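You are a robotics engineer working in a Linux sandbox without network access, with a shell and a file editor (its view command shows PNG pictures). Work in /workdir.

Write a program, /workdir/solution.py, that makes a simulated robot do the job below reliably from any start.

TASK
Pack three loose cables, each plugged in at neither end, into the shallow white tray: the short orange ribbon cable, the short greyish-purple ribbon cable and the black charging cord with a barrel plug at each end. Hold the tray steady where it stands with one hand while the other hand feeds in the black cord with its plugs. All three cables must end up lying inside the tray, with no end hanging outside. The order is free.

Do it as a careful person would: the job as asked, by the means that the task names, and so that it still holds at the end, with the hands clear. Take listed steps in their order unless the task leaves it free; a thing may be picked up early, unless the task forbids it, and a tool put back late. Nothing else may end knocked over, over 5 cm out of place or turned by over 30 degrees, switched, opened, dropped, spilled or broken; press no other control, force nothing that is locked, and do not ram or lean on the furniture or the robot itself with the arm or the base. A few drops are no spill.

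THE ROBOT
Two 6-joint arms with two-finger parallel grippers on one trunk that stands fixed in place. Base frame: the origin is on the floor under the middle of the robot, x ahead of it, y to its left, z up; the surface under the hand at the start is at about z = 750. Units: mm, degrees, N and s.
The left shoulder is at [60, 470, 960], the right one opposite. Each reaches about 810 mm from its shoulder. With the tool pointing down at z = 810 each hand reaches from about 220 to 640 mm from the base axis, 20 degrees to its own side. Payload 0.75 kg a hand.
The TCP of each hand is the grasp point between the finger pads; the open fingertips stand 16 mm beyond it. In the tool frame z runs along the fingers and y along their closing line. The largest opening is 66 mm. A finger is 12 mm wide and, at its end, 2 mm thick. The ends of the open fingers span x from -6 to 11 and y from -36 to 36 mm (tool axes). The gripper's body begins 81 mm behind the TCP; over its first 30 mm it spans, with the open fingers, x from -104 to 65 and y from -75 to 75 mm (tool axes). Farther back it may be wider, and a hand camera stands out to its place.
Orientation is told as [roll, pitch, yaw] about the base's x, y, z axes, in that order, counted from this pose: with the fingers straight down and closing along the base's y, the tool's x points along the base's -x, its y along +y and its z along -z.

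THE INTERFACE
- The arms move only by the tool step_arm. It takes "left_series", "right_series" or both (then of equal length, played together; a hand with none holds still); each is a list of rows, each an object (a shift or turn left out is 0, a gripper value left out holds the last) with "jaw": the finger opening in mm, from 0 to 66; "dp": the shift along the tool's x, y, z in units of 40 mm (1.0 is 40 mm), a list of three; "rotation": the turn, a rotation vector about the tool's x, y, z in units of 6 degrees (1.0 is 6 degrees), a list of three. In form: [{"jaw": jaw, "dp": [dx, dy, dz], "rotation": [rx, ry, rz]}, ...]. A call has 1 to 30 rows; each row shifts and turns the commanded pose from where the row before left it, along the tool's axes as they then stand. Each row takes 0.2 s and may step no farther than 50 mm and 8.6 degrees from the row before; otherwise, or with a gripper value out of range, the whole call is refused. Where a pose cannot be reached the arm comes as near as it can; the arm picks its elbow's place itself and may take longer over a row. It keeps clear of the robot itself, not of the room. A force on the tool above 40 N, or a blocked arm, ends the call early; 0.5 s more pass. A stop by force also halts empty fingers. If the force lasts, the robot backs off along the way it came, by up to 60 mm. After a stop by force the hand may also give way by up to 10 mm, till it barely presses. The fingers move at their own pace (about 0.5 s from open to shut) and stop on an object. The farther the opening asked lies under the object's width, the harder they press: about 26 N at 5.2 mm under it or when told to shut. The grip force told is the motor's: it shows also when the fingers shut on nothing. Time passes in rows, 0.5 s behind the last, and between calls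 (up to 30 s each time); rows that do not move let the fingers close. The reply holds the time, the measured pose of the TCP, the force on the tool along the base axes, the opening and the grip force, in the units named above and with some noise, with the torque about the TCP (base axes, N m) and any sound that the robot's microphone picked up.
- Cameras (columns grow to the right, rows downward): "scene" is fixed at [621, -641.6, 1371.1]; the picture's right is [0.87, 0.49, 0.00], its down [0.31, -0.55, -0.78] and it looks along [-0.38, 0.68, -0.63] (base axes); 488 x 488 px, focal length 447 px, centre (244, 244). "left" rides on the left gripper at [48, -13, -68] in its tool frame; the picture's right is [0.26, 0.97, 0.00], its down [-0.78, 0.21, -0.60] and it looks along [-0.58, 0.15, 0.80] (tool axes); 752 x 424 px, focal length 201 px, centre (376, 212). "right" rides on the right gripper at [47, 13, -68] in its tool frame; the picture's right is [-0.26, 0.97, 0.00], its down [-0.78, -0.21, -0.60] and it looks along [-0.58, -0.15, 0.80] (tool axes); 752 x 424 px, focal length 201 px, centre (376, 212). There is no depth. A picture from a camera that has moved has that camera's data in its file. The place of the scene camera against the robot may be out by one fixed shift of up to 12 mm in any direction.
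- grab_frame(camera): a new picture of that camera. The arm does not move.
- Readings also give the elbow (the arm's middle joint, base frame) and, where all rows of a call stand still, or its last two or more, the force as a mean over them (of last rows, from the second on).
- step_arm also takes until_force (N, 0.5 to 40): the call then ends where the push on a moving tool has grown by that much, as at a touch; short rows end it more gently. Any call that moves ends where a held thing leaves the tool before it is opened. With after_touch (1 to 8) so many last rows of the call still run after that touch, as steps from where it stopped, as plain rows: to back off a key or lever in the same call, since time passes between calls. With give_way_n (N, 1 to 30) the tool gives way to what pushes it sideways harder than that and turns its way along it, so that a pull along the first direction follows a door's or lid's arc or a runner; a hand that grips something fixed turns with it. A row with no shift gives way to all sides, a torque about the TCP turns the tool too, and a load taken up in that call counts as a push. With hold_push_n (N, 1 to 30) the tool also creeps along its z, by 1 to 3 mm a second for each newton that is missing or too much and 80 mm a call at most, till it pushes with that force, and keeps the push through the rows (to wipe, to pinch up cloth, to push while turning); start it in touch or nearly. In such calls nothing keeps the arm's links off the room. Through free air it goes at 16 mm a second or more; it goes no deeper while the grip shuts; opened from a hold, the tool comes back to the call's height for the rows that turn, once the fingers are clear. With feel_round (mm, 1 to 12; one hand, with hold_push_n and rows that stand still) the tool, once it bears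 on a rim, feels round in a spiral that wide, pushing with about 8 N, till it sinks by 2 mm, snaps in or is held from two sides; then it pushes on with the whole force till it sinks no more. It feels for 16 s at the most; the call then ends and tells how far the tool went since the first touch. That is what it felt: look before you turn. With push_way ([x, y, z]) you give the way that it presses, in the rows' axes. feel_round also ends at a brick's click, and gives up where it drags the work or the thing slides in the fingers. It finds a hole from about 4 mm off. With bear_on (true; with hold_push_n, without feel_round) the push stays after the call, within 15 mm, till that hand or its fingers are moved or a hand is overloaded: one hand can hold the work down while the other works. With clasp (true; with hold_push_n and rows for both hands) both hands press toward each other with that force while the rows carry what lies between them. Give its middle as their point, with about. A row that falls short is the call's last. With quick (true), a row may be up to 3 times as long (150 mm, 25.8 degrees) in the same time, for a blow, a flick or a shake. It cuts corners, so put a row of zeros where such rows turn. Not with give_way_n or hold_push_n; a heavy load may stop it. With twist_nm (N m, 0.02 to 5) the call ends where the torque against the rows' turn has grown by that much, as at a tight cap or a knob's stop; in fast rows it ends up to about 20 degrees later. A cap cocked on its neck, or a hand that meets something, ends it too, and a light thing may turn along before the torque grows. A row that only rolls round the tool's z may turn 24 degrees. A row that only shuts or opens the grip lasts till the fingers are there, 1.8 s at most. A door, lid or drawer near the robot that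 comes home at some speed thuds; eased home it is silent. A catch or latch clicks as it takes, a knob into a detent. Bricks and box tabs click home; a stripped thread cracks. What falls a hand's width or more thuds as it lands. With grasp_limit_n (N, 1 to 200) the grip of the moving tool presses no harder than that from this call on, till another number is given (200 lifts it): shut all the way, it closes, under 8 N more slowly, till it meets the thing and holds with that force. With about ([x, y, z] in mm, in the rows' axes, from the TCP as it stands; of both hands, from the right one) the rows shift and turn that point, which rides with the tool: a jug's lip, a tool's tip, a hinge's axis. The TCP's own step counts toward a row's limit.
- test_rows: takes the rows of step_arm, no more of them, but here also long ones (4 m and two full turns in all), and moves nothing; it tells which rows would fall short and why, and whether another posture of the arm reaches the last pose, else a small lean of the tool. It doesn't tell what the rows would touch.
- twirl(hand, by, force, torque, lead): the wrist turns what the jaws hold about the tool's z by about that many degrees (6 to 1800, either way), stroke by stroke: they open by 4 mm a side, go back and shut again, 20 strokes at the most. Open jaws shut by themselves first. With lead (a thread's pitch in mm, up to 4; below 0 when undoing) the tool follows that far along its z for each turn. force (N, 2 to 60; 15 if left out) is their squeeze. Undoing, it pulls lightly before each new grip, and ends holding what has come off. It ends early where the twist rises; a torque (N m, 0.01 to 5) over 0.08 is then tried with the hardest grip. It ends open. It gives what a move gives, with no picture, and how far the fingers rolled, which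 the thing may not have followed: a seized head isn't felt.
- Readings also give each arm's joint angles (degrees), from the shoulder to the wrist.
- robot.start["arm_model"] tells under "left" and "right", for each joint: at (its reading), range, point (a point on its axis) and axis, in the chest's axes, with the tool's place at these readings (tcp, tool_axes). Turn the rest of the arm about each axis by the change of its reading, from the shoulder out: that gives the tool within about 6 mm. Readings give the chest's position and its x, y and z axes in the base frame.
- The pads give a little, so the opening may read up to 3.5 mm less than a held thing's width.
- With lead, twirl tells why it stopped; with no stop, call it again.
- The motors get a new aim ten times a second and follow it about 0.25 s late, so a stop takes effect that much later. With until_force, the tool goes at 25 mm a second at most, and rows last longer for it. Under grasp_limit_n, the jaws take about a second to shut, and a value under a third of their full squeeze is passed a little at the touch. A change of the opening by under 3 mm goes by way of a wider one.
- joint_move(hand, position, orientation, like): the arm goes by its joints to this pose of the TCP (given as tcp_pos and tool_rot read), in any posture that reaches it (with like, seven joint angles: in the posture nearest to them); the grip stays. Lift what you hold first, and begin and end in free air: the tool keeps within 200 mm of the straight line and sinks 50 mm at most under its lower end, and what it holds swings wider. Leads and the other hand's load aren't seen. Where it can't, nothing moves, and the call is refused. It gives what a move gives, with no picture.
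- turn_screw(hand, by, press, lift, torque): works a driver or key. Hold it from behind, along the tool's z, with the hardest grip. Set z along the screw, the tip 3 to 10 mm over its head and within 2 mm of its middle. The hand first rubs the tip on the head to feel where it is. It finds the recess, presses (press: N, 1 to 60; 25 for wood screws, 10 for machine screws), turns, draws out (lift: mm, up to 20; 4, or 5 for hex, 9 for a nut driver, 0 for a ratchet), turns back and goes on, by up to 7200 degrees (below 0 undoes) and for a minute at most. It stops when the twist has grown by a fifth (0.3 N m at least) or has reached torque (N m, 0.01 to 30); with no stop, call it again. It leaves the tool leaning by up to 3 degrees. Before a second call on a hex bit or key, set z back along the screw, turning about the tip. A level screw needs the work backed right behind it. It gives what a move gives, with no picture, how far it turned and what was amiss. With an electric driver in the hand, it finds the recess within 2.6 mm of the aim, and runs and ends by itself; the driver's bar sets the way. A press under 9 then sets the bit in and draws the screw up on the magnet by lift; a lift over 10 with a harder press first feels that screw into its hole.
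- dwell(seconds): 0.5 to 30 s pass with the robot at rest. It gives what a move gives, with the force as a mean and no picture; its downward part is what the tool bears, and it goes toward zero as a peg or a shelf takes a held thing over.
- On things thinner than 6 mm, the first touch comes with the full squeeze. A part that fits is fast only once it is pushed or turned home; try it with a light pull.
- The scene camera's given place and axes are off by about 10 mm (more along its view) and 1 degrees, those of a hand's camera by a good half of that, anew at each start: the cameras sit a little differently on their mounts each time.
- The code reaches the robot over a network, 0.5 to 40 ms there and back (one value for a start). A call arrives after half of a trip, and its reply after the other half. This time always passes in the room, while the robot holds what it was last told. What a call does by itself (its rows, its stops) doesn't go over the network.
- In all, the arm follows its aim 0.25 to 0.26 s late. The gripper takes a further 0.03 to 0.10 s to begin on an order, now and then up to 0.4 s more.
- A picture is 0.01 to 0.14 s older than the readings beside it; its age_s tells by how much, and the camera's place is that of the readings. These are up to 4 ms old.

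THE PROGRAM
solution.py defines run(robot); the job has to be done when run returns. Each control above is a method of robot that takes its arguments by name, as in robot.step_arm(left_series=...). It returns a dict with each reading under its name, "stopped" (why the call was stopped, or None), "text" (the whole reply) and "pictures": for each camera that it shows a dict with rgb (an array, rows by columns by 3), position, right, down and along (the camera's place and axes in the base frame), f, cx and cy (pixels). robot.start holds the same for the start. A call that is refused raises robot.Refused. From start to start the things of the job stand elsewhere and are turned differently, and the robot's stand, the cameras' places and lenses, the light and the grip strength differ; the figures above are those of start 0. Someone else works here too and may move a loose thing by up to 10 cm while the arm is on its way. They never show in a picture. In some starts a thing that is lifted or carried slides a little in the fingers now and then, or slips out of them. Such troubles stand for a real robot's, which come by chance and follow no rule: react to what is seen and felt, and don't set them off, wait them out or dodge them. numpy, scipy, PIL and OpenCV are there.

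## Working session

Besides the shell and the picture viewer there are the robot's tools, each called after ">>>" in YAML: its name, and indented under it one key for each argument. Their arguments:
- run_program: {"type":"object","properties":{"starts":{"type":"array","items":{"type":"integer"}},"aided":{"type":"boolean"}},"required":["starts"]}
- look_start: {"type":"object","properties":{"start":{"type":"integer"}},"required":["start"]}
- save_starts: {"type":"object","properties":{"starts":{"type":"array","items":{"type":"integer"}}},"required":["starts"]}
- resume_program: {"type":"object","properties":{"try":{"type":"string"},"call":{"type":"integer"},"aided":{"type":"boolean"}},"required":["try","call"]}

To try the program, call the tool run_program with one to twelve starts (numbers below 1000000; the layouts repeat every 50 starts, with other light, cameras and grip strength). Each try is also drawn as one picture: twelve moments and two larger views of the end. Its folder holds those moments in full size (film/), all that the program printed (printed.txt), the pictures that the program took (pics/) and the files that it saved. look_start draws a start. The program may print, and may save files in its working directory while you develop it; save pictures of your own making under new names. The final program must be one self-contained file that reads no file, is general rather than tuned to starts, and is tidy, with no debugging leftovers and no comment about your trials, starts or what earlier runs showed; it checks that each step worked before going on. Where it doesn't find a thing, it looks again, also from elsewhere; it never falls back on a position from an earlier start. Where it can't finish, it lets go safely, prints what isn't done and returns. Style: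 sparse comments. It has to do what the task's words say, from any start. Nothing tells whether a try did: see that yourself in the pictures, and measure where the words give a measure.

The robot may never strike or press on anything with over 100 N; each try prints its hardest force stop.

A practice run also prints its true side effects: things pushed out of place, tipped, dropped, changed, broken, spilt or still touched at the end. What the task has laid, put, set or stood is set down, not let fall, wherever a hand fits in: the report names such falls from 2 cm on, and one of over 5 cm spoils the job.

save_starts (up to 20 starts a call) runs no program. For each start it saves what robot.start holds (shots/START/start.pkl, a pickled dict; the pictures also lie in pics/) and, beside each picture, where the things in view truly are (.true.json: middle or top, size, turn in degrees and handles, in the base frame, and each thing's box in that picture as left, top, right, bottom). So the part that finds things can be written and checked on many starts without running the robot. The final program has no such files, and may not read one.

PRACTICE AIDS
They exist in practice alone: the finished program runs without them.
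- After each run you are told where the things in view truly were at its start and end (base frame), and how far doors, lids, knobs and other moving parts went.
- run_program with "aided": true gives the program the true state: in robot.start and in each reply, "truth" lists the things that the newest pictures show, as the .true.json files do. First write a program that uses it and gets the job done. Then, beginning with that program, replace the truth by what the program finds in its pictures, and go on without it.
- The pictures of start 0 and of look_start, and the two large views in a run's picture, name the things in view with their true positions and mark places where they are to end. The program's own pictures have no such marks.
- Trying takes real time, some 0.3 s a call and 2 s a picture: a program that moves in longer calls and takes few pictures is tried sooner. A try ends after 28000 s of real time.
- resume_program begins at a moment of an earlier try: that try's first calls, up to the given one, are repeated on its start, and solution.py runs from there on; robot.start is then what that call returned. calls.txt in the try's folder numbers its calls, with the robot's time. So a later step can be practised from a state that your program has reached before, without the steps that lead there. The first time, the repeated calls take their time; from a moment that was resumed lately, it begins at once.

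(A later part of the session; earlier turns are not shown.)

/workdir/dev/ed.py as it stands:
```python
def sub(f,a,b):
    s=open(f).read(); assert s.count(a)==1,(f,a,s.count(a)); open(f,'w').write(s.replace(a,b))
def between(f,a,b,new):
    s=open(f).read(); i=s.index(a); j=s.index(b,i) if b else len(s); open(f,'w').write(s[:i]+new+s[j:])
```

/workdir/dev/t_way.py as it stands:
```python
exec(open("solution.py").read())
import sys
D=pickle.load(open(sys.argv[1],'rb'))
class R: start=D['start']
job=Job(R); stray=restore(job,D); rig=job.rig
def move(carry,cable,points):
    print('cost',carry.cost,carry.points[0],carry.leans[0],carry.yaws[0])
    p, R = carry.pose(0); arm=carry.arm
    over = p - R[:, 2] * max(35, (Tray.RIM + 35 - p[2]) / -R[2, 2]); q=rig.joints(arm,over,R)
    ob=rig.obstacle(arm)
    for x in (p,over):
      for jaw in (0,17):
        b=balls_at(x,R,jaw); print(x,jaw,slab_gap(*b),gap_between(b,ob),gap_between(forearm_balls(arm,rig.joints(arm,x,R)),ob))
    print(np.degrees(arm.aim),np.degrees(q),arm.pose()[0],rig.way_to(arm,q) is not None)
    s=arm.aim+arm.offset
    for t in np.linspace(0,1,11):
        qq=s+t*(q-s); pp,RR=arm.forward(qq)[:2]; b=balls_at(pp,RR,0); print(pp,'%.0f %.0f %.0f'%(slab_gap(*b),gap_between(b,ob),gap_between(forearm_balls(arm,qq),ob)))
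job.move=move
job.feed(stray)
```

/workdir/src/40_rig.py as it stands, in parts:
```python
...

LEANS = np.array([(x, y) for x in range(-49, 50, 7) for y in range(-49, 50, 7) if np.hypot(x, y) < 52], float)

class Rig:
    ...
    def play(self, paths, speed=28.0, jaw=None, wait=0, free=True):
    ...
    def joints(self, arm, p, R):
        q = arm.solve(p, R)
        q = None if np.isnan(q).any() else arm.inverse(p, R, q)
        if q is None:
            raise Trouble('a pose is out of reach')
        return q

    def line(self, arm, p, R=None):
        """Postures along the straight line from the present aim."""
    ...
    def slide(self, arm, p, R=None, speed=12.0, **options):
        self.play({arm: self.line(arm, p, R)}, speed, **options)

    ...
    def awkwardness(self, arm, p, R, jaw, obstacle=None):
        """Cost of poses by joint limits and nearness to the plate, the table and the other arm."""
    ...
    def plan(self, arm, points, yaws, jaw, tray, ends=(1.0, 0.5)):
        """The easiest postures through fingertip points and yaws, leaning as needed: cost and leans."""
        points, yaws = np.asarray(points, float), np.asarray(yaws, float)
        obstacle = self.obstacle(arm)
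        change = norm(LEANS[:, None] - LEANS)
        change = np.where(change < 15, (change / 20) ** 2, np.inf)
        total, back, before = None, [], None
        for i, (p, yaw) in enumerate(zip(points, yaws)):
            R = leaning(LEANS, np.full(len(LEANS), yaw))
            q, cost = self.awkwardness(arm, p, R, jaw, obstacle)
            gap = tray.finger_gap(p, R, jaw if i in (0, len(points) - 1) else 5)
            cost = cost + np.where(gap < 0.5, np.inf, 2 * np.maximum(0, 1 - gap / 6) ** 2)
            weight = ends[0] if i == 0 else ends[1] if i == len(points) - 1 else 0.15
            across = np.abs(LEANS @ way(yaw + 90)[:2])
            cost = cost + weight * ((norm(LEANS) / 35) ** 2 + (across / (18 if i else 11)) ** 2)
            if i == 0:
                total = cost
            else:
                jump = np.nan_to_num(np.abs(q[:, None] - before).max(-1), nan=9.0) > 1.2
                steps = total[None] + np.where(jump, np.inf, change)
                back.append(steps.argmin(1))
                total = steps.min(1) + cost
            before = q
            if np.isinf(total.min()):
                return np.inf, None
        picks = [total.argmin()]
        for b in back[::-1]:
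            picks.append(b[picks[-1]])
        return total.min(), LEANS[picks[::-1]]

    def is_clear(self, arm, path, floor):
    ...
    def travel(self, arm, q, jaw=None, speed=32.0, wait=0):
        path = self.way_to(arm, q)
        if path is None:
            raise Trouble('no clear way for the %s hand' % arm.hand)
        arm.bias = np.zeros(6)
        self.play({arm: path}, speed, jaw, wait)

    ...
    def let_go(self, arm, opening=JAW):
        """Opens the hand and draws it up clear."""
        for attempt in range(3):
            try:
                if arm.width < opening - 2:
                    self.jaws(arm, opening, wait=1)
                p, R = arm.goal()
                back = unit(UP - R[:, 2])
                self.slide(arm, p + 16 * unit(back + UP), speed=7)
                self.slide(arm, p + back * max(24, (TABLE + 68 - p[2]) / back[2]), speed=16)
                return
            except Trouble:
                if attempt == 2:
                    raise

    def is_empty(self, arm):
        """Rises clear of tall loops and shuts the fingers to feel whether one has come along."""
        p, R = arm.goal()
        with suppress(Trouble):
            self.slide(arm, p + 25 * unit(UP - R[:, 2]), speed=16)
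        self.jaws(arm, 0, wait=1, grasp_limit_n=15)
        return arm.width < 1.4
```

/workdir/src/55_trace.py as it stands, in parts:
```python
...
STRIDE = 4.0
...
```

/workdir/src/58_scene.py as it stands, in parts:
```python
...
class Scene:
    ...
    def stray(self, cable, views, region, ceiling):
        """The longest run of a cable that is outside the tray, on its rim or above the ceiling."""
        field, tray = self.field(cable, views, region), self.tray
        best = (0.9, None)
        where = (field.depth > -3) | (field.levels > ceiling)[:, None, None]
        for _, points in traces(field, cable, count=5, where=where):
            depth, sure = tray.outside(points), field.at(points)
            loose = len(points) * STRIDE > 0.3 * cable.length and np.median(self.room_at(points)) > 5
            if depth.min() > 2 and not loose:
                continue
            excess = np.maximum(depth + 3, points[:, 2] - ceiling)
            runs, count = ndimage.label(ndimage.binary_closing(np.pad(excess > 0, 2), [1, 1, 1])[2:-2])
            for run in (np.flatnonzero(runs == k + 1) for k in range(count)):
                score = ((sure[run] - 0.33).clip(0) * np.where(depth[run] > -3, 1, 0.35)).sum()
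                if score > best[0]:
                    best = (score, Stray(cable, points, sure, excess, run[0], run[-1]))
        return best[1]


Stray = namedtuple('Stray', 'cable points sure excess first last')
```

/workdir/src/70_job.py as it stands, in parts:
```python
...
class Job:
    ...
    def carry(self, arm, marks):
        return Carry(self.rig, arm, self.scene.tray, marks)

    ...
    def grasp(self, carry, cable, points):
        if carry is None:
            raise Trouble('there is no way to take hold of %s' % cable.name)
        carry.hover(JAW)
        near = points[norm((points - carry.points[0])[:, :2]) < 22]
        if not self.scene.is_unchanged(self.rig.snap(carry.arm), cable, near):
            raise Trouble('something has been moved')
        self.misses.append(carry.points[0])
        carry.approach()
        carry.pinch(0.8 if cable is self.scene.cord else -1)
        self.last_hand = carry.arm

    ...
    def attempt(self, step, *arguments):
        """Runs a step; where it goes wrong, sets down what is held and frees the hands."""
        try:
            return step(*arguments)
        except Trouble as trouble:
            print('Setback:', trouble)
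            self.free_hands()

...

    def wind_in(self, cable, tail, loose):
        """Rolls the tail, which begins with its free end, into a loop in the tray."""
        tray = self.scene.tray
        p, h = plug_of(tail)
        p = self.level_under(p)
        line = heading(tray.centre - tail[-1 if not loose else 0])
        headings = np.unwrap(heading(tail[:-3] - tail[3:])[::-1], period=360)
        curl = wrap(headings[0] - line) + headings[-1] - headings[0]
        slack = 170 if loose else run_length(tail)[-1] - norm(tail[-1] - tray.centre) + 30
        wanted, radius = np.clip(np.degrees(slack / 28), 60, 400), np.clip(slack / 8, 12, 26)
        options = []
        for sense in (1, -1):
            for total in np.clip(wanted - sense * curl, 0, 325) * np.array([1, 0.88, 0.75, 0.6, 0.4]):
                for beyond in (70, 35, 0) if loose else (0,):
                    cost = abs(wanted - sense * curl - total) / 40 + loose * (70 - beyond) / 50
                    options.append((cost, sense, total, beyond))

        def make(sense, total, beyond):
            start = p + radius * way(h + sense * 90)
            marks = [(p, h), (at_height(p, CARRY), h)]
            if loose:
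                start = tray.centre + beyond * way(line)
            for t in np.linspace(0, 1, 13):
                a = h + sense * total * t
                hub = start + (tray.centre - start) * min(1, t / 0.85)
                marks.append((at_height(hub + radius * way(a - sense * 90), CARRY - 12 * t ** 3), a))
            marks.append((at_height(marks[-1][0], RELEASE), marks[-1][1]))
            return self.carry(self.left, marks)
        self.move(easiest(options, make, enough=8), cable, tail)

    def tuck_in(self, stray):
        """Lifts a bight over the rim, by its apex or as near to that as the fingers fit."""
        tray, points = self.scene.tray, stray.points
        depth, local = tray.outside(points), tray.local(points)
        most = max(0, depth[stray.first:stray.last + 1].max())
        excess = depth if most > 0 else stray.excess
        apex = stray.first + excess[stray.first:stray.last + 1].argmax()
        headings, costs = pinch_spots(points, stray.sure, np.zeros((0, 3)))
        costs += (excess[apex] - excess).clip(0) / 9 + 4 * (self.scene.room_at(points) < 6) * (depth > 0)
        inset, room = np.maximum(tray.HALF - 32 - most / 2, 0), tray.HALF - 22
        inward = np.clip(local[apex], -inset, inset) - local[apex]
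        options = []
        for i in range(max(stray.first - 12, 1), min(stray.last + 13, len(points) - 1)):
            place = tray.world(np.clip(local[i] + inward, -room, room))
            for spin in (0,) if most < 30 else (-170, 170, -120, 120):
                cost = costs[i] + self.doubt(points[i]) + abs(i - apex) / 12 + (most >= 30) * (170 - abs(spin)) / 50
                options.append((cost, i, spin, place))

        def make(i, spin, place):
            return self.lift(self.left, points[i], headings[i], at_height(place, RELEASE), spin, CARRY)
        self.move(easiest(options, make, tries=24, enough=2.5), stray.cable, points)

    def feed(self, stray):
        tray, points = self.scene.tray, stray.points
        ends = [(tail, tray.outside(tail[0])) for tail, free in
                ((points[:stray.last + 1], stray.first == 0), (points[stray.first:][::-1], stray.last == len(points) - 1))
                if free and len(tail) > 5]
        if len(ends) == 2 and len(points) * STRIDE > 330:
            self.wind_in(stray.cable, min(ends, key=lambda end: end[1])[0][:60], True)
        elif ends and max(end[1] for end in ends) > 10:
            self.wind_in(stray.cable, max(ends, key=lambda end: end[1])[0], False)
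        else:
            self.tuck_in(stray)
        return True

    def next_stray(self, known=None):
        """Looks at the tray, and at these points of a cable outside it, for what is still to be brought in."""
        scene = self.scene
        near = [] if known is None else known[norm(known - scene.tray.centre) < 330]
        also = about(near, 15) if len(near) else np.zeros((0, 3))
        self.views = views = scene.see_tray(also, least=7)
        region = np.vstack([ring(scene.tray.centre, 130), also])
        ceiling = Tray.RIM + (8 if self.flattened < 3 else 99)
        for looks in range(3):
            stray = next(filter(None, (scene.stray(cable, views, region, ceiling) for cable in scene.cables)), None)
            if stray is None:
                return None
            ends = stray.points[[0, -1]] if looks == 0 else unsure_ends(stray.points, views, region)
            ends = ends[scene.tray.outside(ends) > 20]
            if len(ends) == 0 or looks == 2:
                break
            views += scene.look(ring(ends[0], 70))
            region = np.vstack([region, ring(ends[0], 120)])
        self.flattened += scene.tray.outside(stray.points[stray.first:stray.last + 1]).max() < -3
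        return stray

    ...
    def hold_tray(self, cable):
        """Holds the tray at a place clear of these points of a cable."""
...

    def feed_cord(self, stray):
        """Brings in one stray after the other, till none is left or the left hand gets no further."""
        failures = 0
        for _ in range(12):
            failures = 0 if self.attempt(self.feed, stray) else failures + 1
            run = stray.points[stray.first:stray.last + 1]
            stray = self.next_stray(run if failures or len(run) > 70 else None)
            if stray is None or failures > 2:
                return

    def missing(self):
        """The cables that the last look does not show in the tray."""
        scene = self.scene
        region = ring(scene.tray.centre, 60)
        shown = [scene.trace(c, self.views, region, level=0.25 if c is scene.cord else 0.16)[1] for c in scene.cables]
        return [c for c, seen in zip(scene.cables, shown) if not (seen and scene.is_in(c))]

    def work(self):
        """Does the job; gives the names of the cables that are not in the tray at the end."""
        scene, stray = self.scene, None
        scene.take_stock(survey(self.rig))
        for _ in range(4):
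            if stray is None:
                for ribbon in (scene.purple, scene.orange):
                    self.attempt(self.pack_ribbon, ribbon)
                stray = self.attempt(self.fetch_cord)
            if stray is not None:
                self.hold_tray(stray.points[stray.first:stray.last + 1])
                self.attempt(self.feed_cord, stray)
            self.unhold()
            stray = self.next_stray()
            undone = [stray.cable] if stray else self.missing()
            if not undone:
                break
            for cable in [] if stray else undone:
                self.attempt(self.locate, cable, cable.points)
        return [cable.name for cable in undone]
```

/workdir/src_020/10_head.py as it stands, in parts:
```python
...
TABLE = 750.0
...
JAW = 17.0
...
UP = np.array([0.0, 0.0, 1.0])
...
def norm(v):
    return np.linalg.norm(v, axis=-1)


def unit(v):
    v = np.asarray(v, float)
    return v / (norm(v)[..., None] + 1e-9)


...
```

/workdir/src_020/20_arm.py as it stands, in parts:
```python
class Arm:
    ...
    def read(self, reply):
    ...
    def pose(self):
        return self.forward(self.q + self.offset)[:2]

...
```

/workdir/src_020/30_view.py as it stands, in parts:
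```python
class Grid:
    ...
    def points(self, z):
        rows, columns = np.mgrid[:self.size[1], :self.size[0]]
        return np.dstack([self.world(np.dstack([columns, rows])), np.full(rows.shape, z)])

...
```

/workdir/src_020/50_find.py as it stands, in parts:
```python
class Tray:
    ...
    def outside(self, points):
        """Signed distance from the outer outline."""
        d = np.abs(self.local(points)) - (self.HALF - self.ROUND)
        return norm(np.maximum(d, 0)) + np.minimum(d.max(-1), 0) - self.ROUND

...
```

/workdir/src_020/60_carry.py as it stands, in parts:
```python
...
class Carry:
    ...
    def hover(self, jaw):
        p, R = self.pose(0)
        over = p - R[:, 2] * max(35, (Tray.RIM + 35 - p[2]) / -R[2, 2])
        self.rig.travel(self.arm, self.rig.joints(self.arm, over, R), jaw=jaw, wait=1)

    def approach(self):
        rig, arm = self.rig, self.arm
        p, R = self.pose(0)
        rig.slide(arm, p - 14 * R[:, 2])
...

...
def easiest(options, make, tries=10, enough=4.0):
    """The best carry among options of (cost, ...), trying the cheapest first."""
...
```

```bash
cd /workdir && python3 - <<'E'
exec(open('dev/ed.py').read())
f='src/40_rig.py'
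sub(f,'''LEANS = np.array(''','''def hovering(p, R):
    """The point back along the fingers from which they come down to p."""
    return p - R[..., 2] * np.maximum(35, (TABLE + 55 - p[2]) / -R[..., 2, 2:])


def withdrawn(p, R):
    """The point to which the fingers are drawn up from p."""
    back = unit(UP - R[..., 2])
    return p + back * np.maximum(40, (TABLE + 72 - p[2]) / back[..., 2:])


LEANS = np.array(''')
sub(f,'''            if i == 0:
                total = cost
            else:
''','''            if i == len(points) - 1:
                cost = cost + 0.3 * self.awkwardness(arm, withdrawn(p, R), R, jaw, obstacle)[1].clip(max=15)
            if i == 0:
                total = cost + 0.3 * self.awkwardness(arm, hovering(p, R), R, jaw, obstacle)[1]
            else:
''')
sub(f,'''                back = unit(UP - R[:, 2])
                self.slide(arm, p + 16 * unit(back + UP), speed=7)
                self.slide(arm, p + back * max(24, (TABLE + 68 - p[2]) / back[2]), speed=16)
''','''                self.slide(arm, p + 16 * unit(3 * UP - R[:, 2]), speed=7)
                self.slide(arm, withdrawn(p, R), speed=16)
''')
sub(f,'''        with suppress(Trouble):
            self.slide(arm, p + 25 * unit(UP - R[:, 2]), speed=16)
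''','''        with suppress(Trouble):
            path = self.line(arm, p + 22 * unit(UP - R[:, 2]))
            if self.is_clear(arm, path, TABLE):
                self.play({arm: path}, 16.0)
''')
sub('src/60_carry.py','''        over = p - R[:, 2] * max(35, (Tray.RIM + 35 - p[2]) / -R[2, 2])
        self.rig.travel(self.arm, self.rig.joints(self.arm, over, R), jaw=jaw, wait=1)
''','''        self.rig.travel(self.arm, self.rig.joints(self.arm, hovering(p, R), R), jaw=jaw, wait=1)
''')
sub('src/70_job.py','''        carry.hover(JAW)
        near''','''        self.misses.append(carry.points[0])
        carry.hover(JAW)
        near''')
sub('src/70_job.py','''        self.misses.append(carry.points[0])
        carry.approach()''','''        carry.approach()''')
E
sh dev/mk.sh; for f in 020_start24/stage_221_feed 020_start24/stage_292_feed 018_start13/stage_245_feed 020_start22/stage_299_feed; do python3 dev/t_way.py runs/$f.pkl | head -6; done; python3 dev/sheet.py 'runs/020_start21/m0[6-9].png,runs/020_start21/m11.png,runs/020_start22/m09.png,runs/020_start22/m1[0124].png,runs/020_start23/m0[689].png,runs/020_start23/m12.png,runs/020_start24/m06.png,runs/020_start24/m13.png,runs/020_start25/m1[1246].png' v/s.png 5 0.85
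```

```text
cost 27.364344539664092 [292.6 143.9 758.7] [ 0. 42.] 210.6816075372206
[292.6 143.9 761.5] 0 29.77991128074553 12.860545090030982 123.01536322197927
[292.6 143.9 761.5] 17 29.77991128074553 7.995332428909798 123.01536322197927
[292.6 183.2 805. ] 0 59.79165670621698 51.599017794622995 167.6600315603931
[292.6 183.2 805. ] 17 59.79165670621698 48.43553432418797 167.6600315603931
[32.8 28.2 95.8 26.  75.6 17.5] [ 31.5  15.5 137.8  87.8  34.8 162.9] [334.9 191.3 842.7] True
cost 0.9574645383607387 [379.7 182.  760.8] [  7. -14.] 109.50951304513377
[379.7 182.  763. ] 0 135.62536140550006 50.94697812200644 80.84637038215232
[379.7 182.  763. ] 17 135.62536140550006 50.94697812200644 80.84637038215232
[385.  171.5 805. ] 0 152.47423254781106 33.48765067212703 101.3176502869137
[385.  171.5 805. ] 17 152.47423254781106 33.48765067212703 101.3176502869137
[37.1 41.9 63.9 14.7 85.9 13.2] [ 45.   38.5  80.4  -5.   76.  156.3] [417.3 138.6 856.4] True
cost 3.247723888806153 [347.4 192.4 755. ] [ 0. 21.] 83.80978654792973
[347.4 192.4 756. ] 0 86.46605019644893 60.20419619554207 119.72989903335966
[347.4 192.4 756. ] 17 86.46605019644893 60.20419619554207 119.72989903335966
[347.4 211.2 805. ] 0 101.65997954726117 62.37010419364907 153.37090089940278
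[347.4 211.2 805. ] 17 101.65997954726117 62.37010419364907 153.37090089940278
[  33.1   10.   114.4   27.1   57.2 -138.1] [ 32.3  16.3 122.2  32.6  34.3  90. ] [320.3 203.6 873.2] TrueTraceback (most recent call last):
  File "/workdir/dev/t_way.py", line 19, in <module>
    job.feed(stray)
    ~~~~~~~~^^^^^^^
  File "<string>", line 1755, in feed
  File "<string>", line 1723, in wind_in
  File "/workdir/dev/t_way.py", line 7, in move
    print('cost',carry.cost,carry.points[0],carry.leans[0],carry.yaws[0])
                 ^^^^^^^^^^
AttributeError: 'NoneType' object has no attribute 'cost'
```

View /workdir/v/s.png

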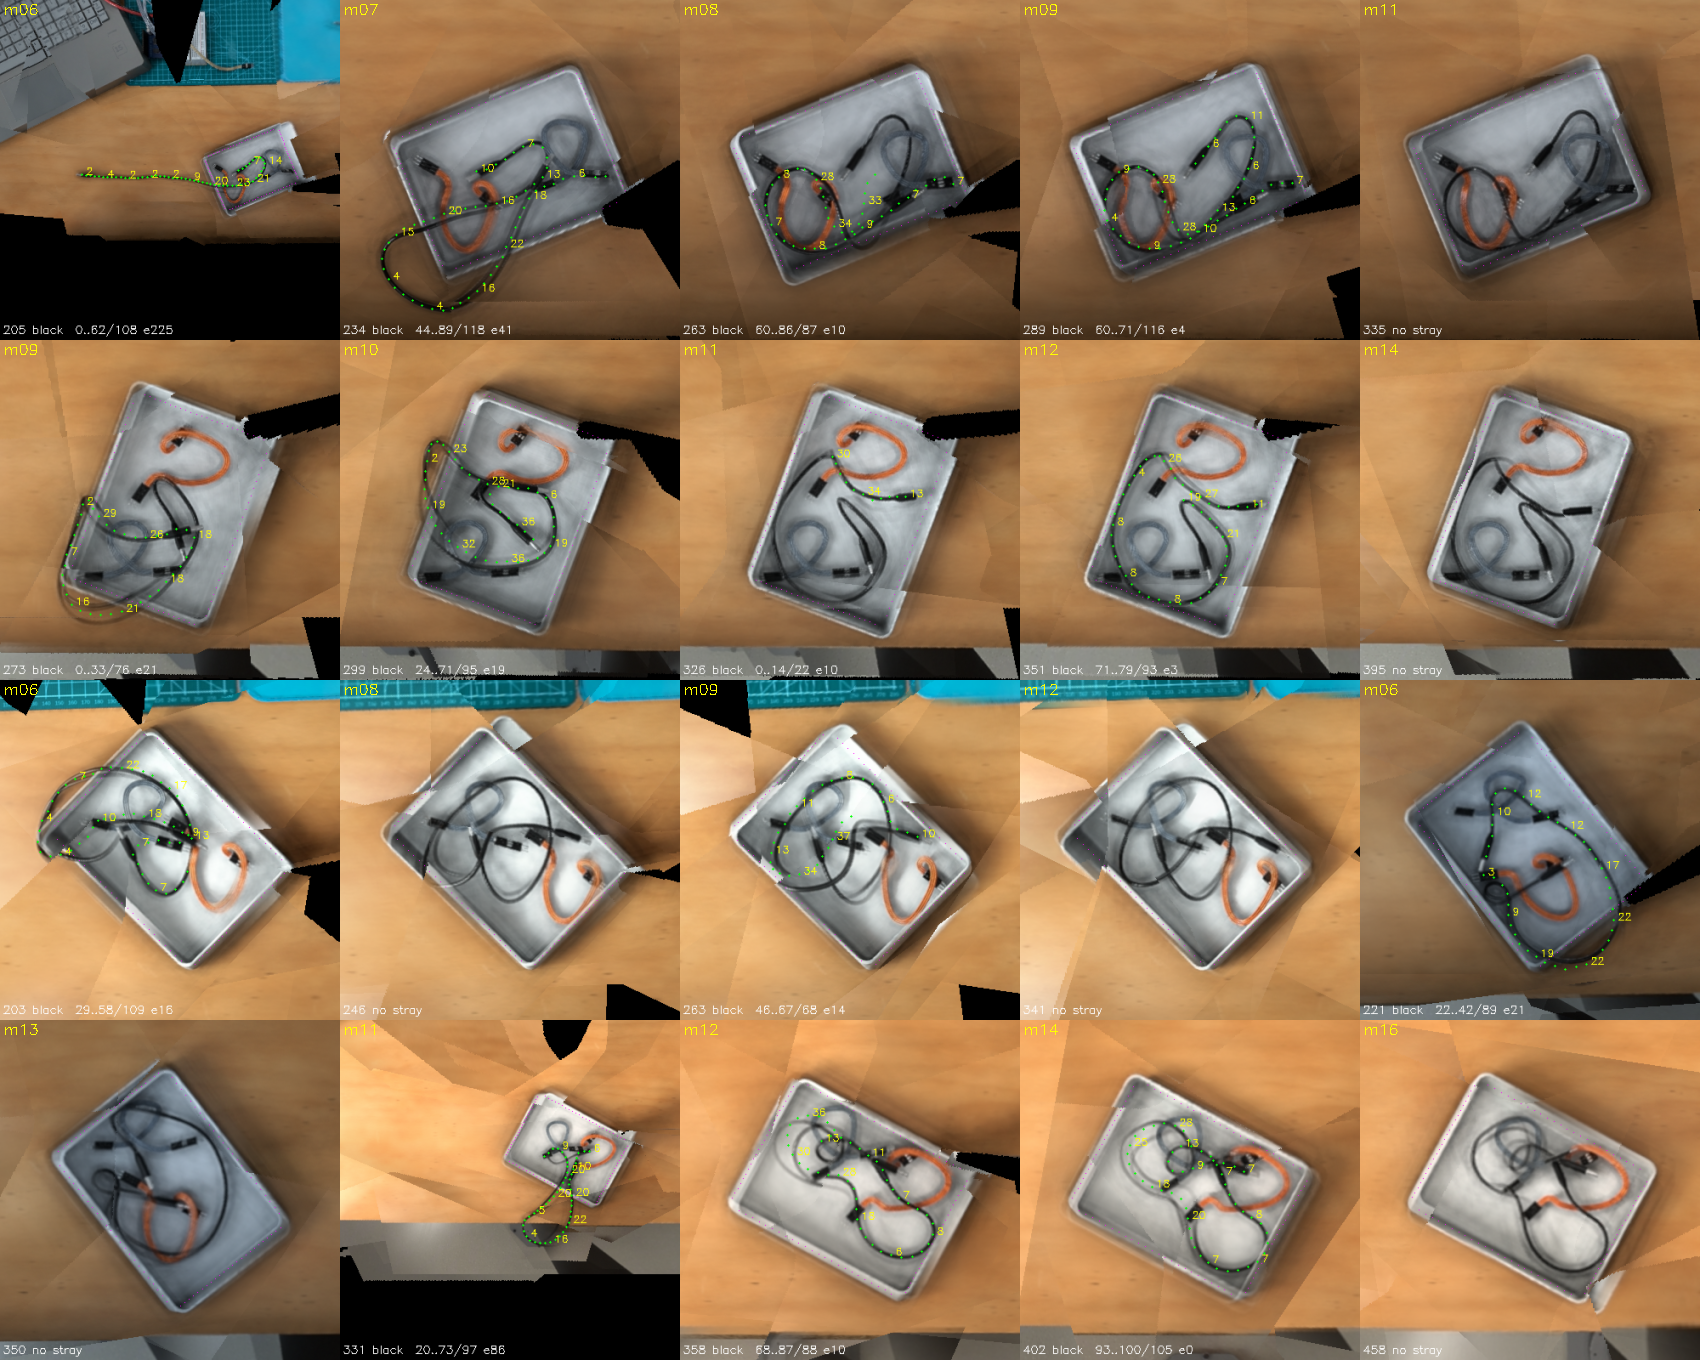

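```bash
cd /workdir && python3 - <<'E'
exec(open('dev/ed.py').read())
f='src/70_job.py'
sub(f,'''    def wind_in(self, cable, tail, loose):
        """Rolls the tail, which begins with its free end, into a loop in the tray."""''','''    def wind_in(self, tail, loose):
        """A carry that rolls the tail, which begins with its free end, into a loop in the tray."""''')
sub(f,"        self.move(easiest(options, make, enough=8), cable, tail)\n","        return easiest(options, make, enough=8)\n")
sub(f,'"""Lifts a bight over the rim, by its apex or as near to that as the fingers fit."""','"""A carry that lifts a bight over the rim, by its apex or as near to that as the fingers fit."""')
sub(f,"        self.move(easiest(options, make, tries=24, enough=2.5), stray.cable, points)\n","        return easiest(options, make, tries=24, enough=2.5)\n")
between(f,"    def feed(self, stray):","    def next_stray",'''    def feed(self, stray):
        points, carry = stray.points, None
        tails = [points[:stray.last + 1]] * (stray.first == 0)
        tails += [points[stray.first:][::-1]] * (stray.last == len(points) - 1)
        tails = sorted((t for t in tails if len(t) > 5), key=lambda t: self.scene.tray.outside(t[0]))
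        if len(tails) == 2 and len(points) * STRIDE > 330:
            carry = self.wind_in(tails[0][:60], True)
        elif tails and self.scene.tray.outside(tails[-1][0]) > 10:
            carry = self.wind_in(tails[-1], False)
        self.move(carry or self.tuck_in(stray), stray.cable, points)
        return True

''')
between(f,"    def feed_cord(self","    def missing",'''    def feed_cord(self, stray):
        """Brings in one stray after the other, till none is left or the hold has to be changed."""
        failures = 0
        for _ in range(12):
            failures = 0 if self.attempt(self.feed, stray) else failures + 1
            stray = self.next_stray(stray.run if failures or len(stray.run) > 70 else None)
            if stray is None or failures > 1 or norm((stray.run - self.right.pose()[0])[:, :2]).min() < 30:
                return

''')
sub(f,"self.hold_tray(stray.points[stray.first:stray.last + 1])","self.hold_tray(stray.run)")
sub(f,"scene.tray.outside(stray.points[stray.first:stray.last + 1]).max() < -3","scene.tray.outside(stray.run).max() < -3")
sub(f,"most = max(0, depth[stray.first:stray.last + 1].max())","most = max(0, tray.outside(stray.run).max())")
sub(f,"""        for _ in range(4):
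            if stray is None:""","""        for _ in range(6):
            if stray is None:""")
f='src/58_scene.py'
sub(f,"best = (score, Stray(cable, points, sure, excess, run[0], run[-1]))","best = (score, Stray(cable, points, sure, excess, int(run[0]), int(run[-1])))")
sub(f,"""

Stray = namedtuple('Stray', 'cable points sure excess first last')
""","""

class Stray(namedtuple('Stray', 'cable points sure excess first last')):
    @property
    def run(self):
        return self.points[self.first:self.last + 1]
""")
E
sh dev/mk.sh; for f in 020_start24/stage_155_feed 020_start24/stage_193_feed 020_start24/stage_292_feed ; do python3 dev/t_way.py runs/$f.pkl 2>&1| head -3; done
```

```text
cost 10.181005502941884 [392.8 312.5 750. ] [0. 0.] -107.87259118588703
[392.8 312.5 750. ] 0 134.40993237439295 77.78026024285529 175.82707017035682
[392.8 312.5 750. ] 17 134.40993237439295 77.78026024285529 175.82707017035682
Traceback (most recent call last):
  File "/workdir/dev/t_way.py", line 19, in <module>
    job.feed(stray)
Traceback (most recent call last):
  File "/workdir/dev/t_way.py", line 19, in <module>
    job.feed(stray)
```

```bash
cd /workdir && for f in 020_start24/stage_193_feed 020_start24/stage_292_feed ; do python3 dev/t_way.py runs/$f.pkl 2>&1| tail -5; done
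```

```text
  File "/workdir/dev/t_way.py", line 19, in <module>
    job.feed(stray)
    ~~~~~~~~^^^^^^^
  File "<string>", line 1752, in feed
TypeError: can't multiply sequence by non-int of type 'numpy.bool'
  File "/workdir/dev/t_way.py", line 19, in <module>
    job.feed(stray)
    ~~~~~~~~^^^^^^^
  File "<string>", line 1752, in feed
TypeError: can't multiply sequence by non-int of type 'numpy.bool'
```

```bash
cd /workdir && python3 - <<'E'
exec(open('dev/ed.py').read())
f='src/70_job.py'
sub(f,"""        tails = [points[:stray.last + 1]] * (stray.first == 0)
        tails += [points[stray.first:][::-1]] * (stray.last == len(points) - 1)
""","""        tails = [points[:stray.last + 1]] if stray.first == 0 else []
        tails += [points[stray.first:][::-1]] if stray.last == len(points) - 1 else []
""")
sub('src/58_scene.py',"int(run[0]), int(run[-1])","run[0], run[-1]")
E
sh dev/mk.sh; for f in 020_start24/stage_193_feed 020_start24/stage_292_feed ; do python3 dev/t_way.py runs/$f.pkl 2>&1| head -3; done
```

```text
cost 6.13584974026811 [325.1 452.3 750. ] [0. 0.] 272.1336950839461
[325.1 452.3 750. ] 0 64.56518100392628 211.87045978986941 292.0926181505963
[325.1 452.3 750. ] 17 64.56518100392628 211.87045978986941 292.0926181505963
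cost 24.455885120349798 [258.6 136.5 764.4] [ 7. 35.] -0.027916896555204657
[258.6 136.5 764.8] 0 26.391044493208206 22.1846707994943 87.77273491382994
[258.6 136.5 764.8] 17 26.391044493208206 22.1846707994943 87.77273491382994
```

>>> run_program:
  starts: [20,26,27,29,12,11]
  aided: true

```text
start 20: the program ran to its end; ended at 1133 s after 483 calls; force stops 0; side effects: none; picture: runs/021_start20/film.png
truly, at the start (base frame, mm): rainbow jumper ribbon middle [413.0, -8.0, 770.0]; cube tray middle [392.0, 110.0, 760.0], turned -177.0 degrees; purple jumper ribbon middle [419.0, 387.0, 754.0]; barrel plug middle [488.0, -68.0, 753.0], turned -98.0 degrees; barrel plug middle [448.0, -133.0, 753.0], turned 11.0 degrees; rainbow ribbon plug middle [409.0, 23.0, 752.0], turned -4.0 degrees; white ribbon connector middle [546.0, 234.0, 753.0], turned -85.0 degrees; purple ribbon connector middle [403.0, 357.0, 754.0], turned -90.0 degrees; white jumper ribbon middle [548.0, 309.0, 771.0]; rainbow ribbon connector middle [410.0, -29.0, 752.0], turned -89.0 degrees; spare power lead middle [411.0, -55.0, 753.0]; purple ribbon plug middle [403.0, 413.0, 754.0], turned 180.0 degrees; wired breadboard middle [591.0, 338.0, 756.0], turned -89.0 degrees; mini screwdriver middle [610.0, 31.0, 756.0], turned -106.0 degrees; medium capacitor middle [602.0, 361.0, 769.0], turned -89.0 degrees; green craft mat middle [622.0, 314.0, 751.0], turned -89.0 degrees
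truly, at the end (base frame, mm): rainbow jumper ribbon middle [418.0, 103.0, 763.0]; cube tray middle [390.0, 110.0, 760.0], turned -178.0 degrees; purple jumper ribbon middle [353.0, 121.0, 758.0]; barrel plug middle [334.0, 103.0, 758.0], turned -126.0 degrees; white jumper ribbon middle [548.0, 309.0, 771.0]; purple ribbon plug middle [334.0, 140.0, 758.0], turned -171.0 degrees; grey jumper wire middle [614.0, 378.0, 792.0]; medium capacitor middle [602.0, 361.0, 769.0], turned -89.0 degrees; spare power lead middle [380.0, 120.0, 771.0]; white ribbon connector middle [546.0, 234.0, 753.0], turned -85.0 degrees; wired breadboard middle [591.0, 338.0, 756.0], turned -89.0 degrees; controller board middle [596.0, 392.0, 760.0], turned 91.0 degrees; rainbow ribbon connector middle [398.0, 123.0, 760.0], turned 110.0 degrees; navy jumper ribbon middle [630.0, 359.0, 792.0]; purple ribbon connector middle [324.0, 101.0, 759.0], turned -107.0 degrees; tall capacitor middle [629.0, 354.0, 774.0], turned -89.0 degrees
truly, parts that move: number pad zero key slides from 0 (shut) to 1 (open) mm: -0 at the start, -0 to -0 on the way, -0 at the end; number pad send key slides from 0 (shut) to 1 (open) mm: -0 at the start, -0 to -0 on the way, -0 at the end; laptop right key slides from 0 (shut) to 1 (open) mm: -0 at the start, -0 to -0 on the way, -0 at the end; parts scale tare button slides from 0 (shut) to 2 (open) mm: -0 at the start, -0 to -0 on the way, -0 at the end; laptop space key slides from 0 (shut) to 1 (open) mm: -0 at the start, -0 to -0 on the way, -0 at the end; laptop fn key slides from 0 (shut) to 1 (open) mm: -0 at the start, -0 to -0 on the way, -0 at the end; laptop ctrl key slides from 0 (shut) to 1 (open) mm: -0 at the start, -0 to -0 on the way, -0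 at the end; laptop altgr key slides from 0 (shut) to 1 (open) mm: -0 at the start, -0 to -0 on the way, -0 at the end
All three cables lie in the tray.

start 26: the program ran to its end; ended at 693 s after 279 calls; force stops 0; side effects: none; picture: runs/021_start26/film.png
truly, at the start (base frame, mm): rainbow jumper ribbon middle [346.0, -16.0, 756.0]; cube tray middle [285.0, 147.0, 760.0], turned -84.0 degrees; purple jumper ribbon middle [369.0, 387.0, 754.0]; barrel plug middle [447.0, -165.0, 753.0], turned -115.0 degrees; barrel plug middle [358.0, -350.0, 753.0], turned -100.0 degrees; white ribbon connector middle [496.0, 233.0, 753.0], turned -85.0 degrees; rainbow ribbon plug middle [360.0, 23.0, 751.0], turned 179.0 degrees; white jumper ribbon middle [498.0, 308.0, 771.0]; rainbow ribbon connector middle [360.0, -29.0, 751.0], turned -90.0 degrees; mini screwdriver middle [560.0, 31.0, 756.0], turned -106.0 degrees; purple ribbon connector middle [353.0, 357.0, 754.0], turned -90.0 degrees; near silicone mat middle [568.0, 13.0, 752.0], turned -88.0 degrees; spare power lead middle [404.0, -178.0, 754.0]; small blue cube middle [600.0, 11.0, 772.0], turned -113.0 degrees; wired breadboard middle [541.0, 338.0, 756.0], turned -89.0 degrees; short capacitor middle [542.0, 353.0, 768.0], turned -89.0 degrees
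truly, at the end (base frame, mm): rainbow jumper ribbon middle [279.0, 195.0, 760.0]; cube tray middle [284.0, 149.0, 760.0], turned -84.0 degrees; purple jumper ribbon middle [292.0, 103.0, 758.0]; barrel plug middle [300.0, 115.0, 759.0], turned -66.0 degrees; barrel plug middle [269.0, 154.0, 758.0], turned 74.0 degrees; navy ribbon plug middle [503.0, 361.0, 768.0], turned -89.0 degrees; white jumper ribbon middle [498.0, 308.0, 771.0]; white ribbon plug middle [521.0, 359.0, 768.0], turned -89.0 degrees; rainbow ribbon connector middle [293.0, 206.0, 769.0], turned 82.0 degrees; short capacitor middle [542.0, 353.0, 768.0], turned -89.0 degrees; grey jumper wire middle [564.0, 378.0, 792.0]; medium capacitor middle [552.0, 360.0, 769.0], turned -89.0 degrees; wired breadboard middle [541.0, 338.0, 756.0], turned -89.0 degrees; controller board middle [546.0, 392.0, 760.0], turned 91.0 degrees; navy jumper ribbon middle [580.0, 359.0, 792.0]; white ribbon connector middle [496.0, 233.0, 753.0], turned -85.0 degrees
truly, parts that move: number pad send key slides from 0 (shut) to 1 (open) mm: -0 at the start, -0 to -0 on the way, -0 at the end; laptop space key slides from 0 (shut) to 1 (open) mm: -0 at the start, -0 to -0 on the way, -0 at the end; laptop ctrl key slides from 0 (shut) to 1 (open) mm: -0 at the start, -0 to -0 on the way, -0 at the end; laptop shift key slides from 0 (shut) to 1 (open) mm: -0 at the start, -0 to -0 on the way, -0 at the end; laptop caps key slides from 0 (shut) to 1 (open) mm: -0 at the start, -0 to -0 on the way, -0 at the end; laptop tab key slides from 0 (shut) to 1 (open) mm: -0 at the start, -0 to -0 on the way, -0 at the end; laptop altgr key slides from 0 (shut) to 1 (open) mm: -0 at the start, -0 to -0 on the way, -0 at the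 end; laptop left key slides from 0 (shut) to 1 (open) mm: -0 at the start, -0 to -0 on the way, -0 at the end
All three cables lie in the tray.

start 27: the program ran to its end; ended at 741 s after 300 calls; force stops 0; side effects: none; picture: runs/021_start27/film.png
truly, at the start (base frame, mm): rainbow jumper ribbon middle [396.0, 34.0, 756.0]; cube tray middle [322.0, 190.0, 760.0], turned -117.0 degrees; purple jumper ribbon middle [419.0, 437.0, 754.0]; barrel plug middle [473.0, -146.0, 753.0], turned -180.0 degrees; barrel plug middle [282.0, -229.0, 753.0], turned -168.0 degrees; rainbow ribbon connector middle [410.0, 21.0, 751.0], turned -90.0 degrees; rainbow ribbon plug middle [410.0, 73.0, 751.0], turned 179.0 degrees; spare power lead middle [447.0, -222.0, 753.0]; purple ribbon connector middle [403.0, 407.0, 754.0], turned -90.0 degrees; white ribbon connector middle [546.0, 283.0, 753.0], turned -85.0 degrees; white jumper ribbon middle [548.0, 358.0, 771.0]; navy ribbon plug middle [553.0, 411.0, 768.0], turned -89.0 degrees; violet ribbon plug middle [560.0, 406.0, 768.0], turned -89.0 degrees; mini screwdriver middle [610.0, 81.0, 756.0], turned -106.0 degrees; white ribbon plug middle [571.0, 409.0, 768.0], turned -89.0 degrees; near silicone mat middle [618.0, 63.0, 752.0], turned -88.0 degrees
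truly, at the end (base frame, mm): rainbow jumper ribbon middle [305.0, 145.0, 760.0]; cube tray middle [321.0, 191.0, 760.0], turned -118.0 degrees; purple jumper ribbon middle [338.0, 211.0, 758.0]; barrel plug middle [310.0, 169.0, 757.0], turned -82.0 degrees; barrel plug middle [342.0, 209.0, 758.0], turned 122.0 degrees; purple ribbon plug middle [310.0, 221.0, 758.0], turned -147.0 degrees; spare power lead middle [324.0, 208.0, 761.0]; purple ribbon connector middle [328.0, 182.0, 758.0], turned -78.0 degrees; white jumper ribbon middle [548.0, 358.0, 771.0]; navy ribbon plug middle [553.0, 411.0, 768.0], turned -89.0 degrees; rainbow ribbon plug middle [337.0, 171.0, 755.0], turned 148.0 degrees; white ribbon plug middle [571.0, 409.0, 768.0], turned -89.0 degrees; white ribbon connector middle [546.0, 283.0, 753.0], turned -85.0 degrees; short capacitor middle [592.0, 402.0, 768.0], turned -89.0 degrees; rainbow ribbon connector middle [309.0, 127.0, 755.0], turned -122.0 degrees; wired breadboard middle [591.0, 388.0, 756.0], turned -89.0 degrees
truly, parts that move: laptop space key slides from 0 (shut) to 1 (open) mm: -0 at the start, -0 to -0 on the way, -0 at the end; laptop down key slides from 0 (shut) to 1 (open) mm: -0 at the start, -0 to -0 on the way, -0 at the end; laptop ctrl key slides from 0 (shut) to 1 (open) mm: -0 at the start, -0 to -0 on the way, -0 at the end; number pad zero key slides from 0 (shut) to 1 (open) mm: -0 at the start, -0 to -0 on the way, -0 at the end; laptop end key slides from 0 (shut) to 1 (open) mm: -0 at the start, -0 to -0 on the way, -0 at the end; number pad delete key slides from 0 (shut) to 1 (open) mm: -0 at the start, -0 to -0 on the way, -0 at the end; laptop shift key slides from 0 (shut) to 1 (open) mm: -0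 at the start, -0 to -0 on the way, -0 at the end; laptop caps key slides from 0 (shut) to 1 (open) mm: -0 at the start, -0 to -0 on the way, -0 at the end
All three cables lie in the tray.

start 29: the program ran to its end; ended at 1215 s after 531 calls; force stops 0; side effects: none; picture: runs/021_start29/film.png
truly, at the start (base frame, mm): rainbow jumper ribbon middle [395.0, 55.0, 754.0]; cube tray middle [306.0, 184.0, 760.0], turned 85.0 degrees; purple jumper ribbon middle [419.0, 437.0, 754.0]; barrel plug middle [459.0, 41.0, 753.0], turned -11.0 degrees; barrel plug middle [334.0, -67.0, 753.0], turned -3.0 degrees; spare power lead middle [310.0, 23.0, 753.0]; rainbow ribbon connector middle [410.0, 21.0, 751.0], turned -90.0 degrees; white jumper ribbon middle [548.0, 358.0, 771.0]; navy ribbon plug middle [553.0, 411.0, 768.0], turned -89.0 degrees; violet ribbon plug middle [560.0, 406.0, 768.0], turned -89.0 degrees; rainbow ribbon plug middle [410.0, 73.0, 752.0], turned -65.0 degrees; purple ribbon connector middle [403.0, 407.0, 754.0], turned -90.0 degrees; white ribbon plug middle [571.0, 409.0, 768.0], turned -89.0 degrees; grey jumper wire middle [614.0, 428.0, 792.0]; short capacitor middle [592.0, 402.0, 768.0], turned -89.0 degrees; white ribbon connector middle [546.0, 283.0, 753.0], turned -85.0 degrees
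truly, at the end (base frame, mm): rainbow jumper ribbon middle [308.0, 143.0, 760.0]; cube tray middle [308.0, 172.0, 760.0], turned 86.0 degrees; purple jumper ribbon middle [312.0, 216.0, 758.0]; barrel plug middle [338.0, 157.0, 760.0], turned -71.0 degrees; barrel plug middle [328.0, 187.0, 757.0], turned 137.0 degrees; purple ribbon plug middle [286.0, 228.0, 758.0], turned -151.0 degrees; purple ribbon connector middle [300.0, 187.0, 758.0], turned -78.0 degrees; spare power lead middle [311.0, 180.0, 763.0]; white jumper ribbon middle [548.0, 358.0, 771.0]; navy ribbon plug middle [553.0, 411.0, 768.0], turned -89.0 degrees; violet ribbon plug middle [560.0, 406.0, 768.0], turned -89.0 degrees; white ribbon plug middle [571.0, 409.0, 768.0], turned -89.0 degrees; white ribbon connector middle [546.0, 283.0, 753.0], turned -85.0 degrees; rainbow ribbon plug middle [322.0, 148.0, 757.0], turned 58.0 degrees; short capacitor middle [592.0, 402.0, 768.0], turned -89.0 degrees; rainbow ribbon connector middle [315.0, 131.0, 757.0], turned -96.0 degrees
truly, parts that move: laptop space key slides from 0 (shut) to 1 (open) mm: -0 at the start, -0 to -0 on the way, -0 at the end; laptop altgr key slides from 0 (shut) to 1 (open) mm: -0 at the start, -0 to -0 on the way, -0 at the end; laptop left key slides from 0 (shut) to 1 (open) mm: -0 at the start, -0 to -0 on the way, -0 at the end; laptop m key slides from 0 (shut) to 1 (open) mm: -0 at the start, -0 to -0 on the way, -0 at the end; laptop comma key slides from 0 (shut) to 1 (open) mm: -0 at the start, -0 to -0 on the way, -0 at the end; laptop ctrl key slides from 0 (shut) to 1 (open) mm: -0 at the start, -0 to -0 on the way, -0 at the end; laptop shift key slides from 0 (shut) to 1 (open) mm: -0 at the start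, -0 to -0 on the way, -0 at the end; laptop caps key slides from 0 (shut) to 1 (open) mm: -0 at the start, -0 to -0 on the way, -0 at the end
Setback: stopped in row 19 (right hand): the held thing left the tool; the commanded pose is now the measured one
Setback: stopped in row 6 (right hand): the held thing left the tool; the commanded pose is now the measured one
Setback: something has been moved
All three cables lie in the tray.

start 12: the program ran to its end; ended at 727 s after 311 calls; force stops 0; side effects: none; picture: runs/021_start12/film.png
truly, at the start (base frame, mm): rainbow jumper ribbon middle [359.0, -9.0, 767.0]; cube tray middle [351.0, 129.0, 760.0], turned 139.0 degrees; purple jumper ribbon middle [369.0, 387.0, 754.0]; barrel plug middle [415.0, -216.0, 753.0], turned 137.0 degrees; barrel plug middle [351.0, -359.0, 753.0], turned 130.0 degrees; rainbow ribbon connector middle [360.0, -29.0, 751.0], turned -89.0 degrees; rainbow ribbon plug middle [360.0, 23.0, 752.0], turned -1.0 degrees; spare power lead middle [464.0, -345.0, 753.0]; white ribbon connector middle [496.0, 233.0, 753.0], turned -85.0 degrees; purple ribbon connector middle [353.0, 357.0, 754.0], turned -90.0 degrees; white jumper ribbon middle [498.0, 308.0, 771.0]; mini screwdriver middle [560.0, 31.0, 756.0], turned -106.0 degrees; near silicone mat middle [568.0, 13.0, 752.0], turned -88.0 degrees; small blue cube middle [600.0, 11.0, 772.0], turned -113.0 degrees; purple ribbon plug middle [353.0, 413.0, 754.0], turned 180.0 degrees; four-way jumper plug middle [664.0, -239.0, 751.0], turned -90.0 degrees
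truly, at the end (base frame, mm): rainbow jumper ribbon middle [363.0, 86.0, 762.0]; cube tray middle [348.0, 135.0, 760.0], turned 138.0 degrees; purple jumper ribbon middle [320.0, 158.0, 758.0]; barrel plug middle [316.0, 110.0, 757.0], turned -175.0 degrees; barrel plug middle [348.0, 138.0, 757.0], turned -7.0 degrees; navy ribbon plug middle [503.0, 361.0, 768.0], turned -89.0 degrees; white jumper ribbon middle [498.0, 308.0, 771.0]; violet ribbon plug middle [510.0, 356.0, 768.0], turned -89.0 degrees; white ribbon plug middle [521.0, 359.0, 768.0], turned -89.0 degrees; purple ribbon plug middle [308.0, 186.0, 758.0], turned 172.0 degrees; short capacitor middle [542.0, 353.0, 768.0], turned -89.0 degrees; grey jumper wire middle [564.0, 378.0, 792.0]; medium capacitor middle [552.0, 360.0, 769.0], turned -89.0 degrees; wired breadboard middle [541.0, 338.0, 756.0], turned -89.0 degrees; controller board middle [546.0, 392.0, 760.0], turned 91.0 degrees; navy jumper ribbon middle [580.0, 359.0, 792.0]
truly, parts that move: laptop alt key slides from 0 (shut) to 1 (open) mm: -0 at the start, -0 to -0 on the way, -0 at the end; laptop fn key slides from 0 (shut) to 1 (open) mm: -0 at the start, -0 to -0 on the way, -0 at the end; laptop space key slides from 0 (shut) to 1 (open) mm: -0 at the start, -0 to -0 on the way, -0 at the end; laptop altgr key slides from 0 (shut) to 1 (open) mm: -0 at the start, -0 to -0 on the way, -0 at the end; laptop n key slides from 0 (shut) to 1 (open) mm: -0 at the start, -0 to -0 on the way, -0 at the end; laptop m key slides from 0 (shut) to 1 (open) mm: -0 at the start, -0 to -0 on the way, -0 at the end; laptop left key slides from 0 (shut) to 1 (open) mm: -0 at the start, -0 to -0 on the way, -0 at the end; laptop c key slides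 from 0 (shut) to 1 (open) mm: -0 at the start, -0 to -0 on the way, -0 at the end
Setback: stopped in row 2 (left hand): the held thing left the tool; the commanded pose is now the measured one
All three cables lie in the tray.

start 11: the program ran to its end; ended at 799 s after 344 calls; force stops 0; side effects: none; picture: runs/021_start11/film.png
truly, at the start (base frame, mm): rainbow jumper ribbon middle [399.0, -68.0, 755.0]; cube tray middle [391.0, 70.0, 760.0], turned 177.0 degrees; purple jumper ribbon middle [419.0, 337.0, 754.0]; barrel plug middle [513.0, -216.0, 753.0], turned 173.0 degrees; barrel plug middle [327.0, -251.0, 753.0], turned 162.0 degrees; rainbow ribbon plug middle [409.0, -26.0, 751.0], turned -179.0 degrees; purple ribbon connector middle [403.0, 307.0, 754.0], turned -90.0 degrees; rainbow ribbon connector middle [411.0, -79.0, 751.0], turned -90.0 degrees; white ribbon connector middle [546.0, 183.0, 753.0], turned -85.0 degrees; white jumper ribbon middle [548.0, 258.0, 771.0]; spare power lead middle [482.0, -290.0, 753.0]; short capacitor middle [592.0, 302.0, 768.0], turned -89.0 degrees; wired breadboard middle [591.0, 288.0, 756.0], turned -89.0 degrees; medium capacitor middle [602.0, 310.0, 769.0], turned -89.0 degrees; grey jumper wire middle [614.0, 328.0, 792.0]; navy jumper ribbon middle [630.0, 309.0, 792.0]
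truly, at the end (base frame, mm): rainbow jumper ribbon middle [419.0, 47.0, 759.0]; cube tray middle [388.0, 71.0, 760.0], turned 174.0 degrees; purple jumper ribbon middle [358.0, 87.0, 757.0]; barrel plug middle [388.0, 83.0, 760.0], turned 17.0 degrees; barrel plug middle [386.0, 23.0, 757.0], turned 174.0 degrees; navy ribbon plug middle [553.0, 311.0, 768.0], turned -89.0 degrees; white jumper ribbon middle [548.0, 258.0, 771.0]; white ribbon plug middle [571.0, 309.0, 768.0], turned -89.0 degrees; short capacitor middle [592.0, 302.0, 768.0], turned -89.0 degrees; grey jumper wire middle [614.0, 328.0, 792.0]; controller board middle [596.0, 342.0, 760.0], turned 91.0 degrees; medium capacitor middle [602.0, 310.0, 769.0], turned -89.0 degrees; purple ribbon plug middle [349.0, 114.0, 758.0], turned 168.0 degrees; laptop down key middle [582.0, 501.0, 768.0], slid to -0.0 (shut 0.0, open 1.0); wired breadboard middle [591.0, 288.0, 756.0], turned -89.0 degrees; laptop right key middle [590.0, 484.0, 768.0], slid to -0.0 (shut 0.0, open 1.0)
truly, parts that move: laptop down key slides from 0 (shut) to 1 (open) mm: -0 at the start, -0 to -0 on the way, -0 at the end; laptop right key slides from 0 (shut) to 1 (open) mm: -0 at the start, -0 to -0 on the way, -0 at the end
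Setback: stopped in row 2 (left hand): the held thing left the tool; the commanded pose is now the measured one
All three cables lie in the tray.
```

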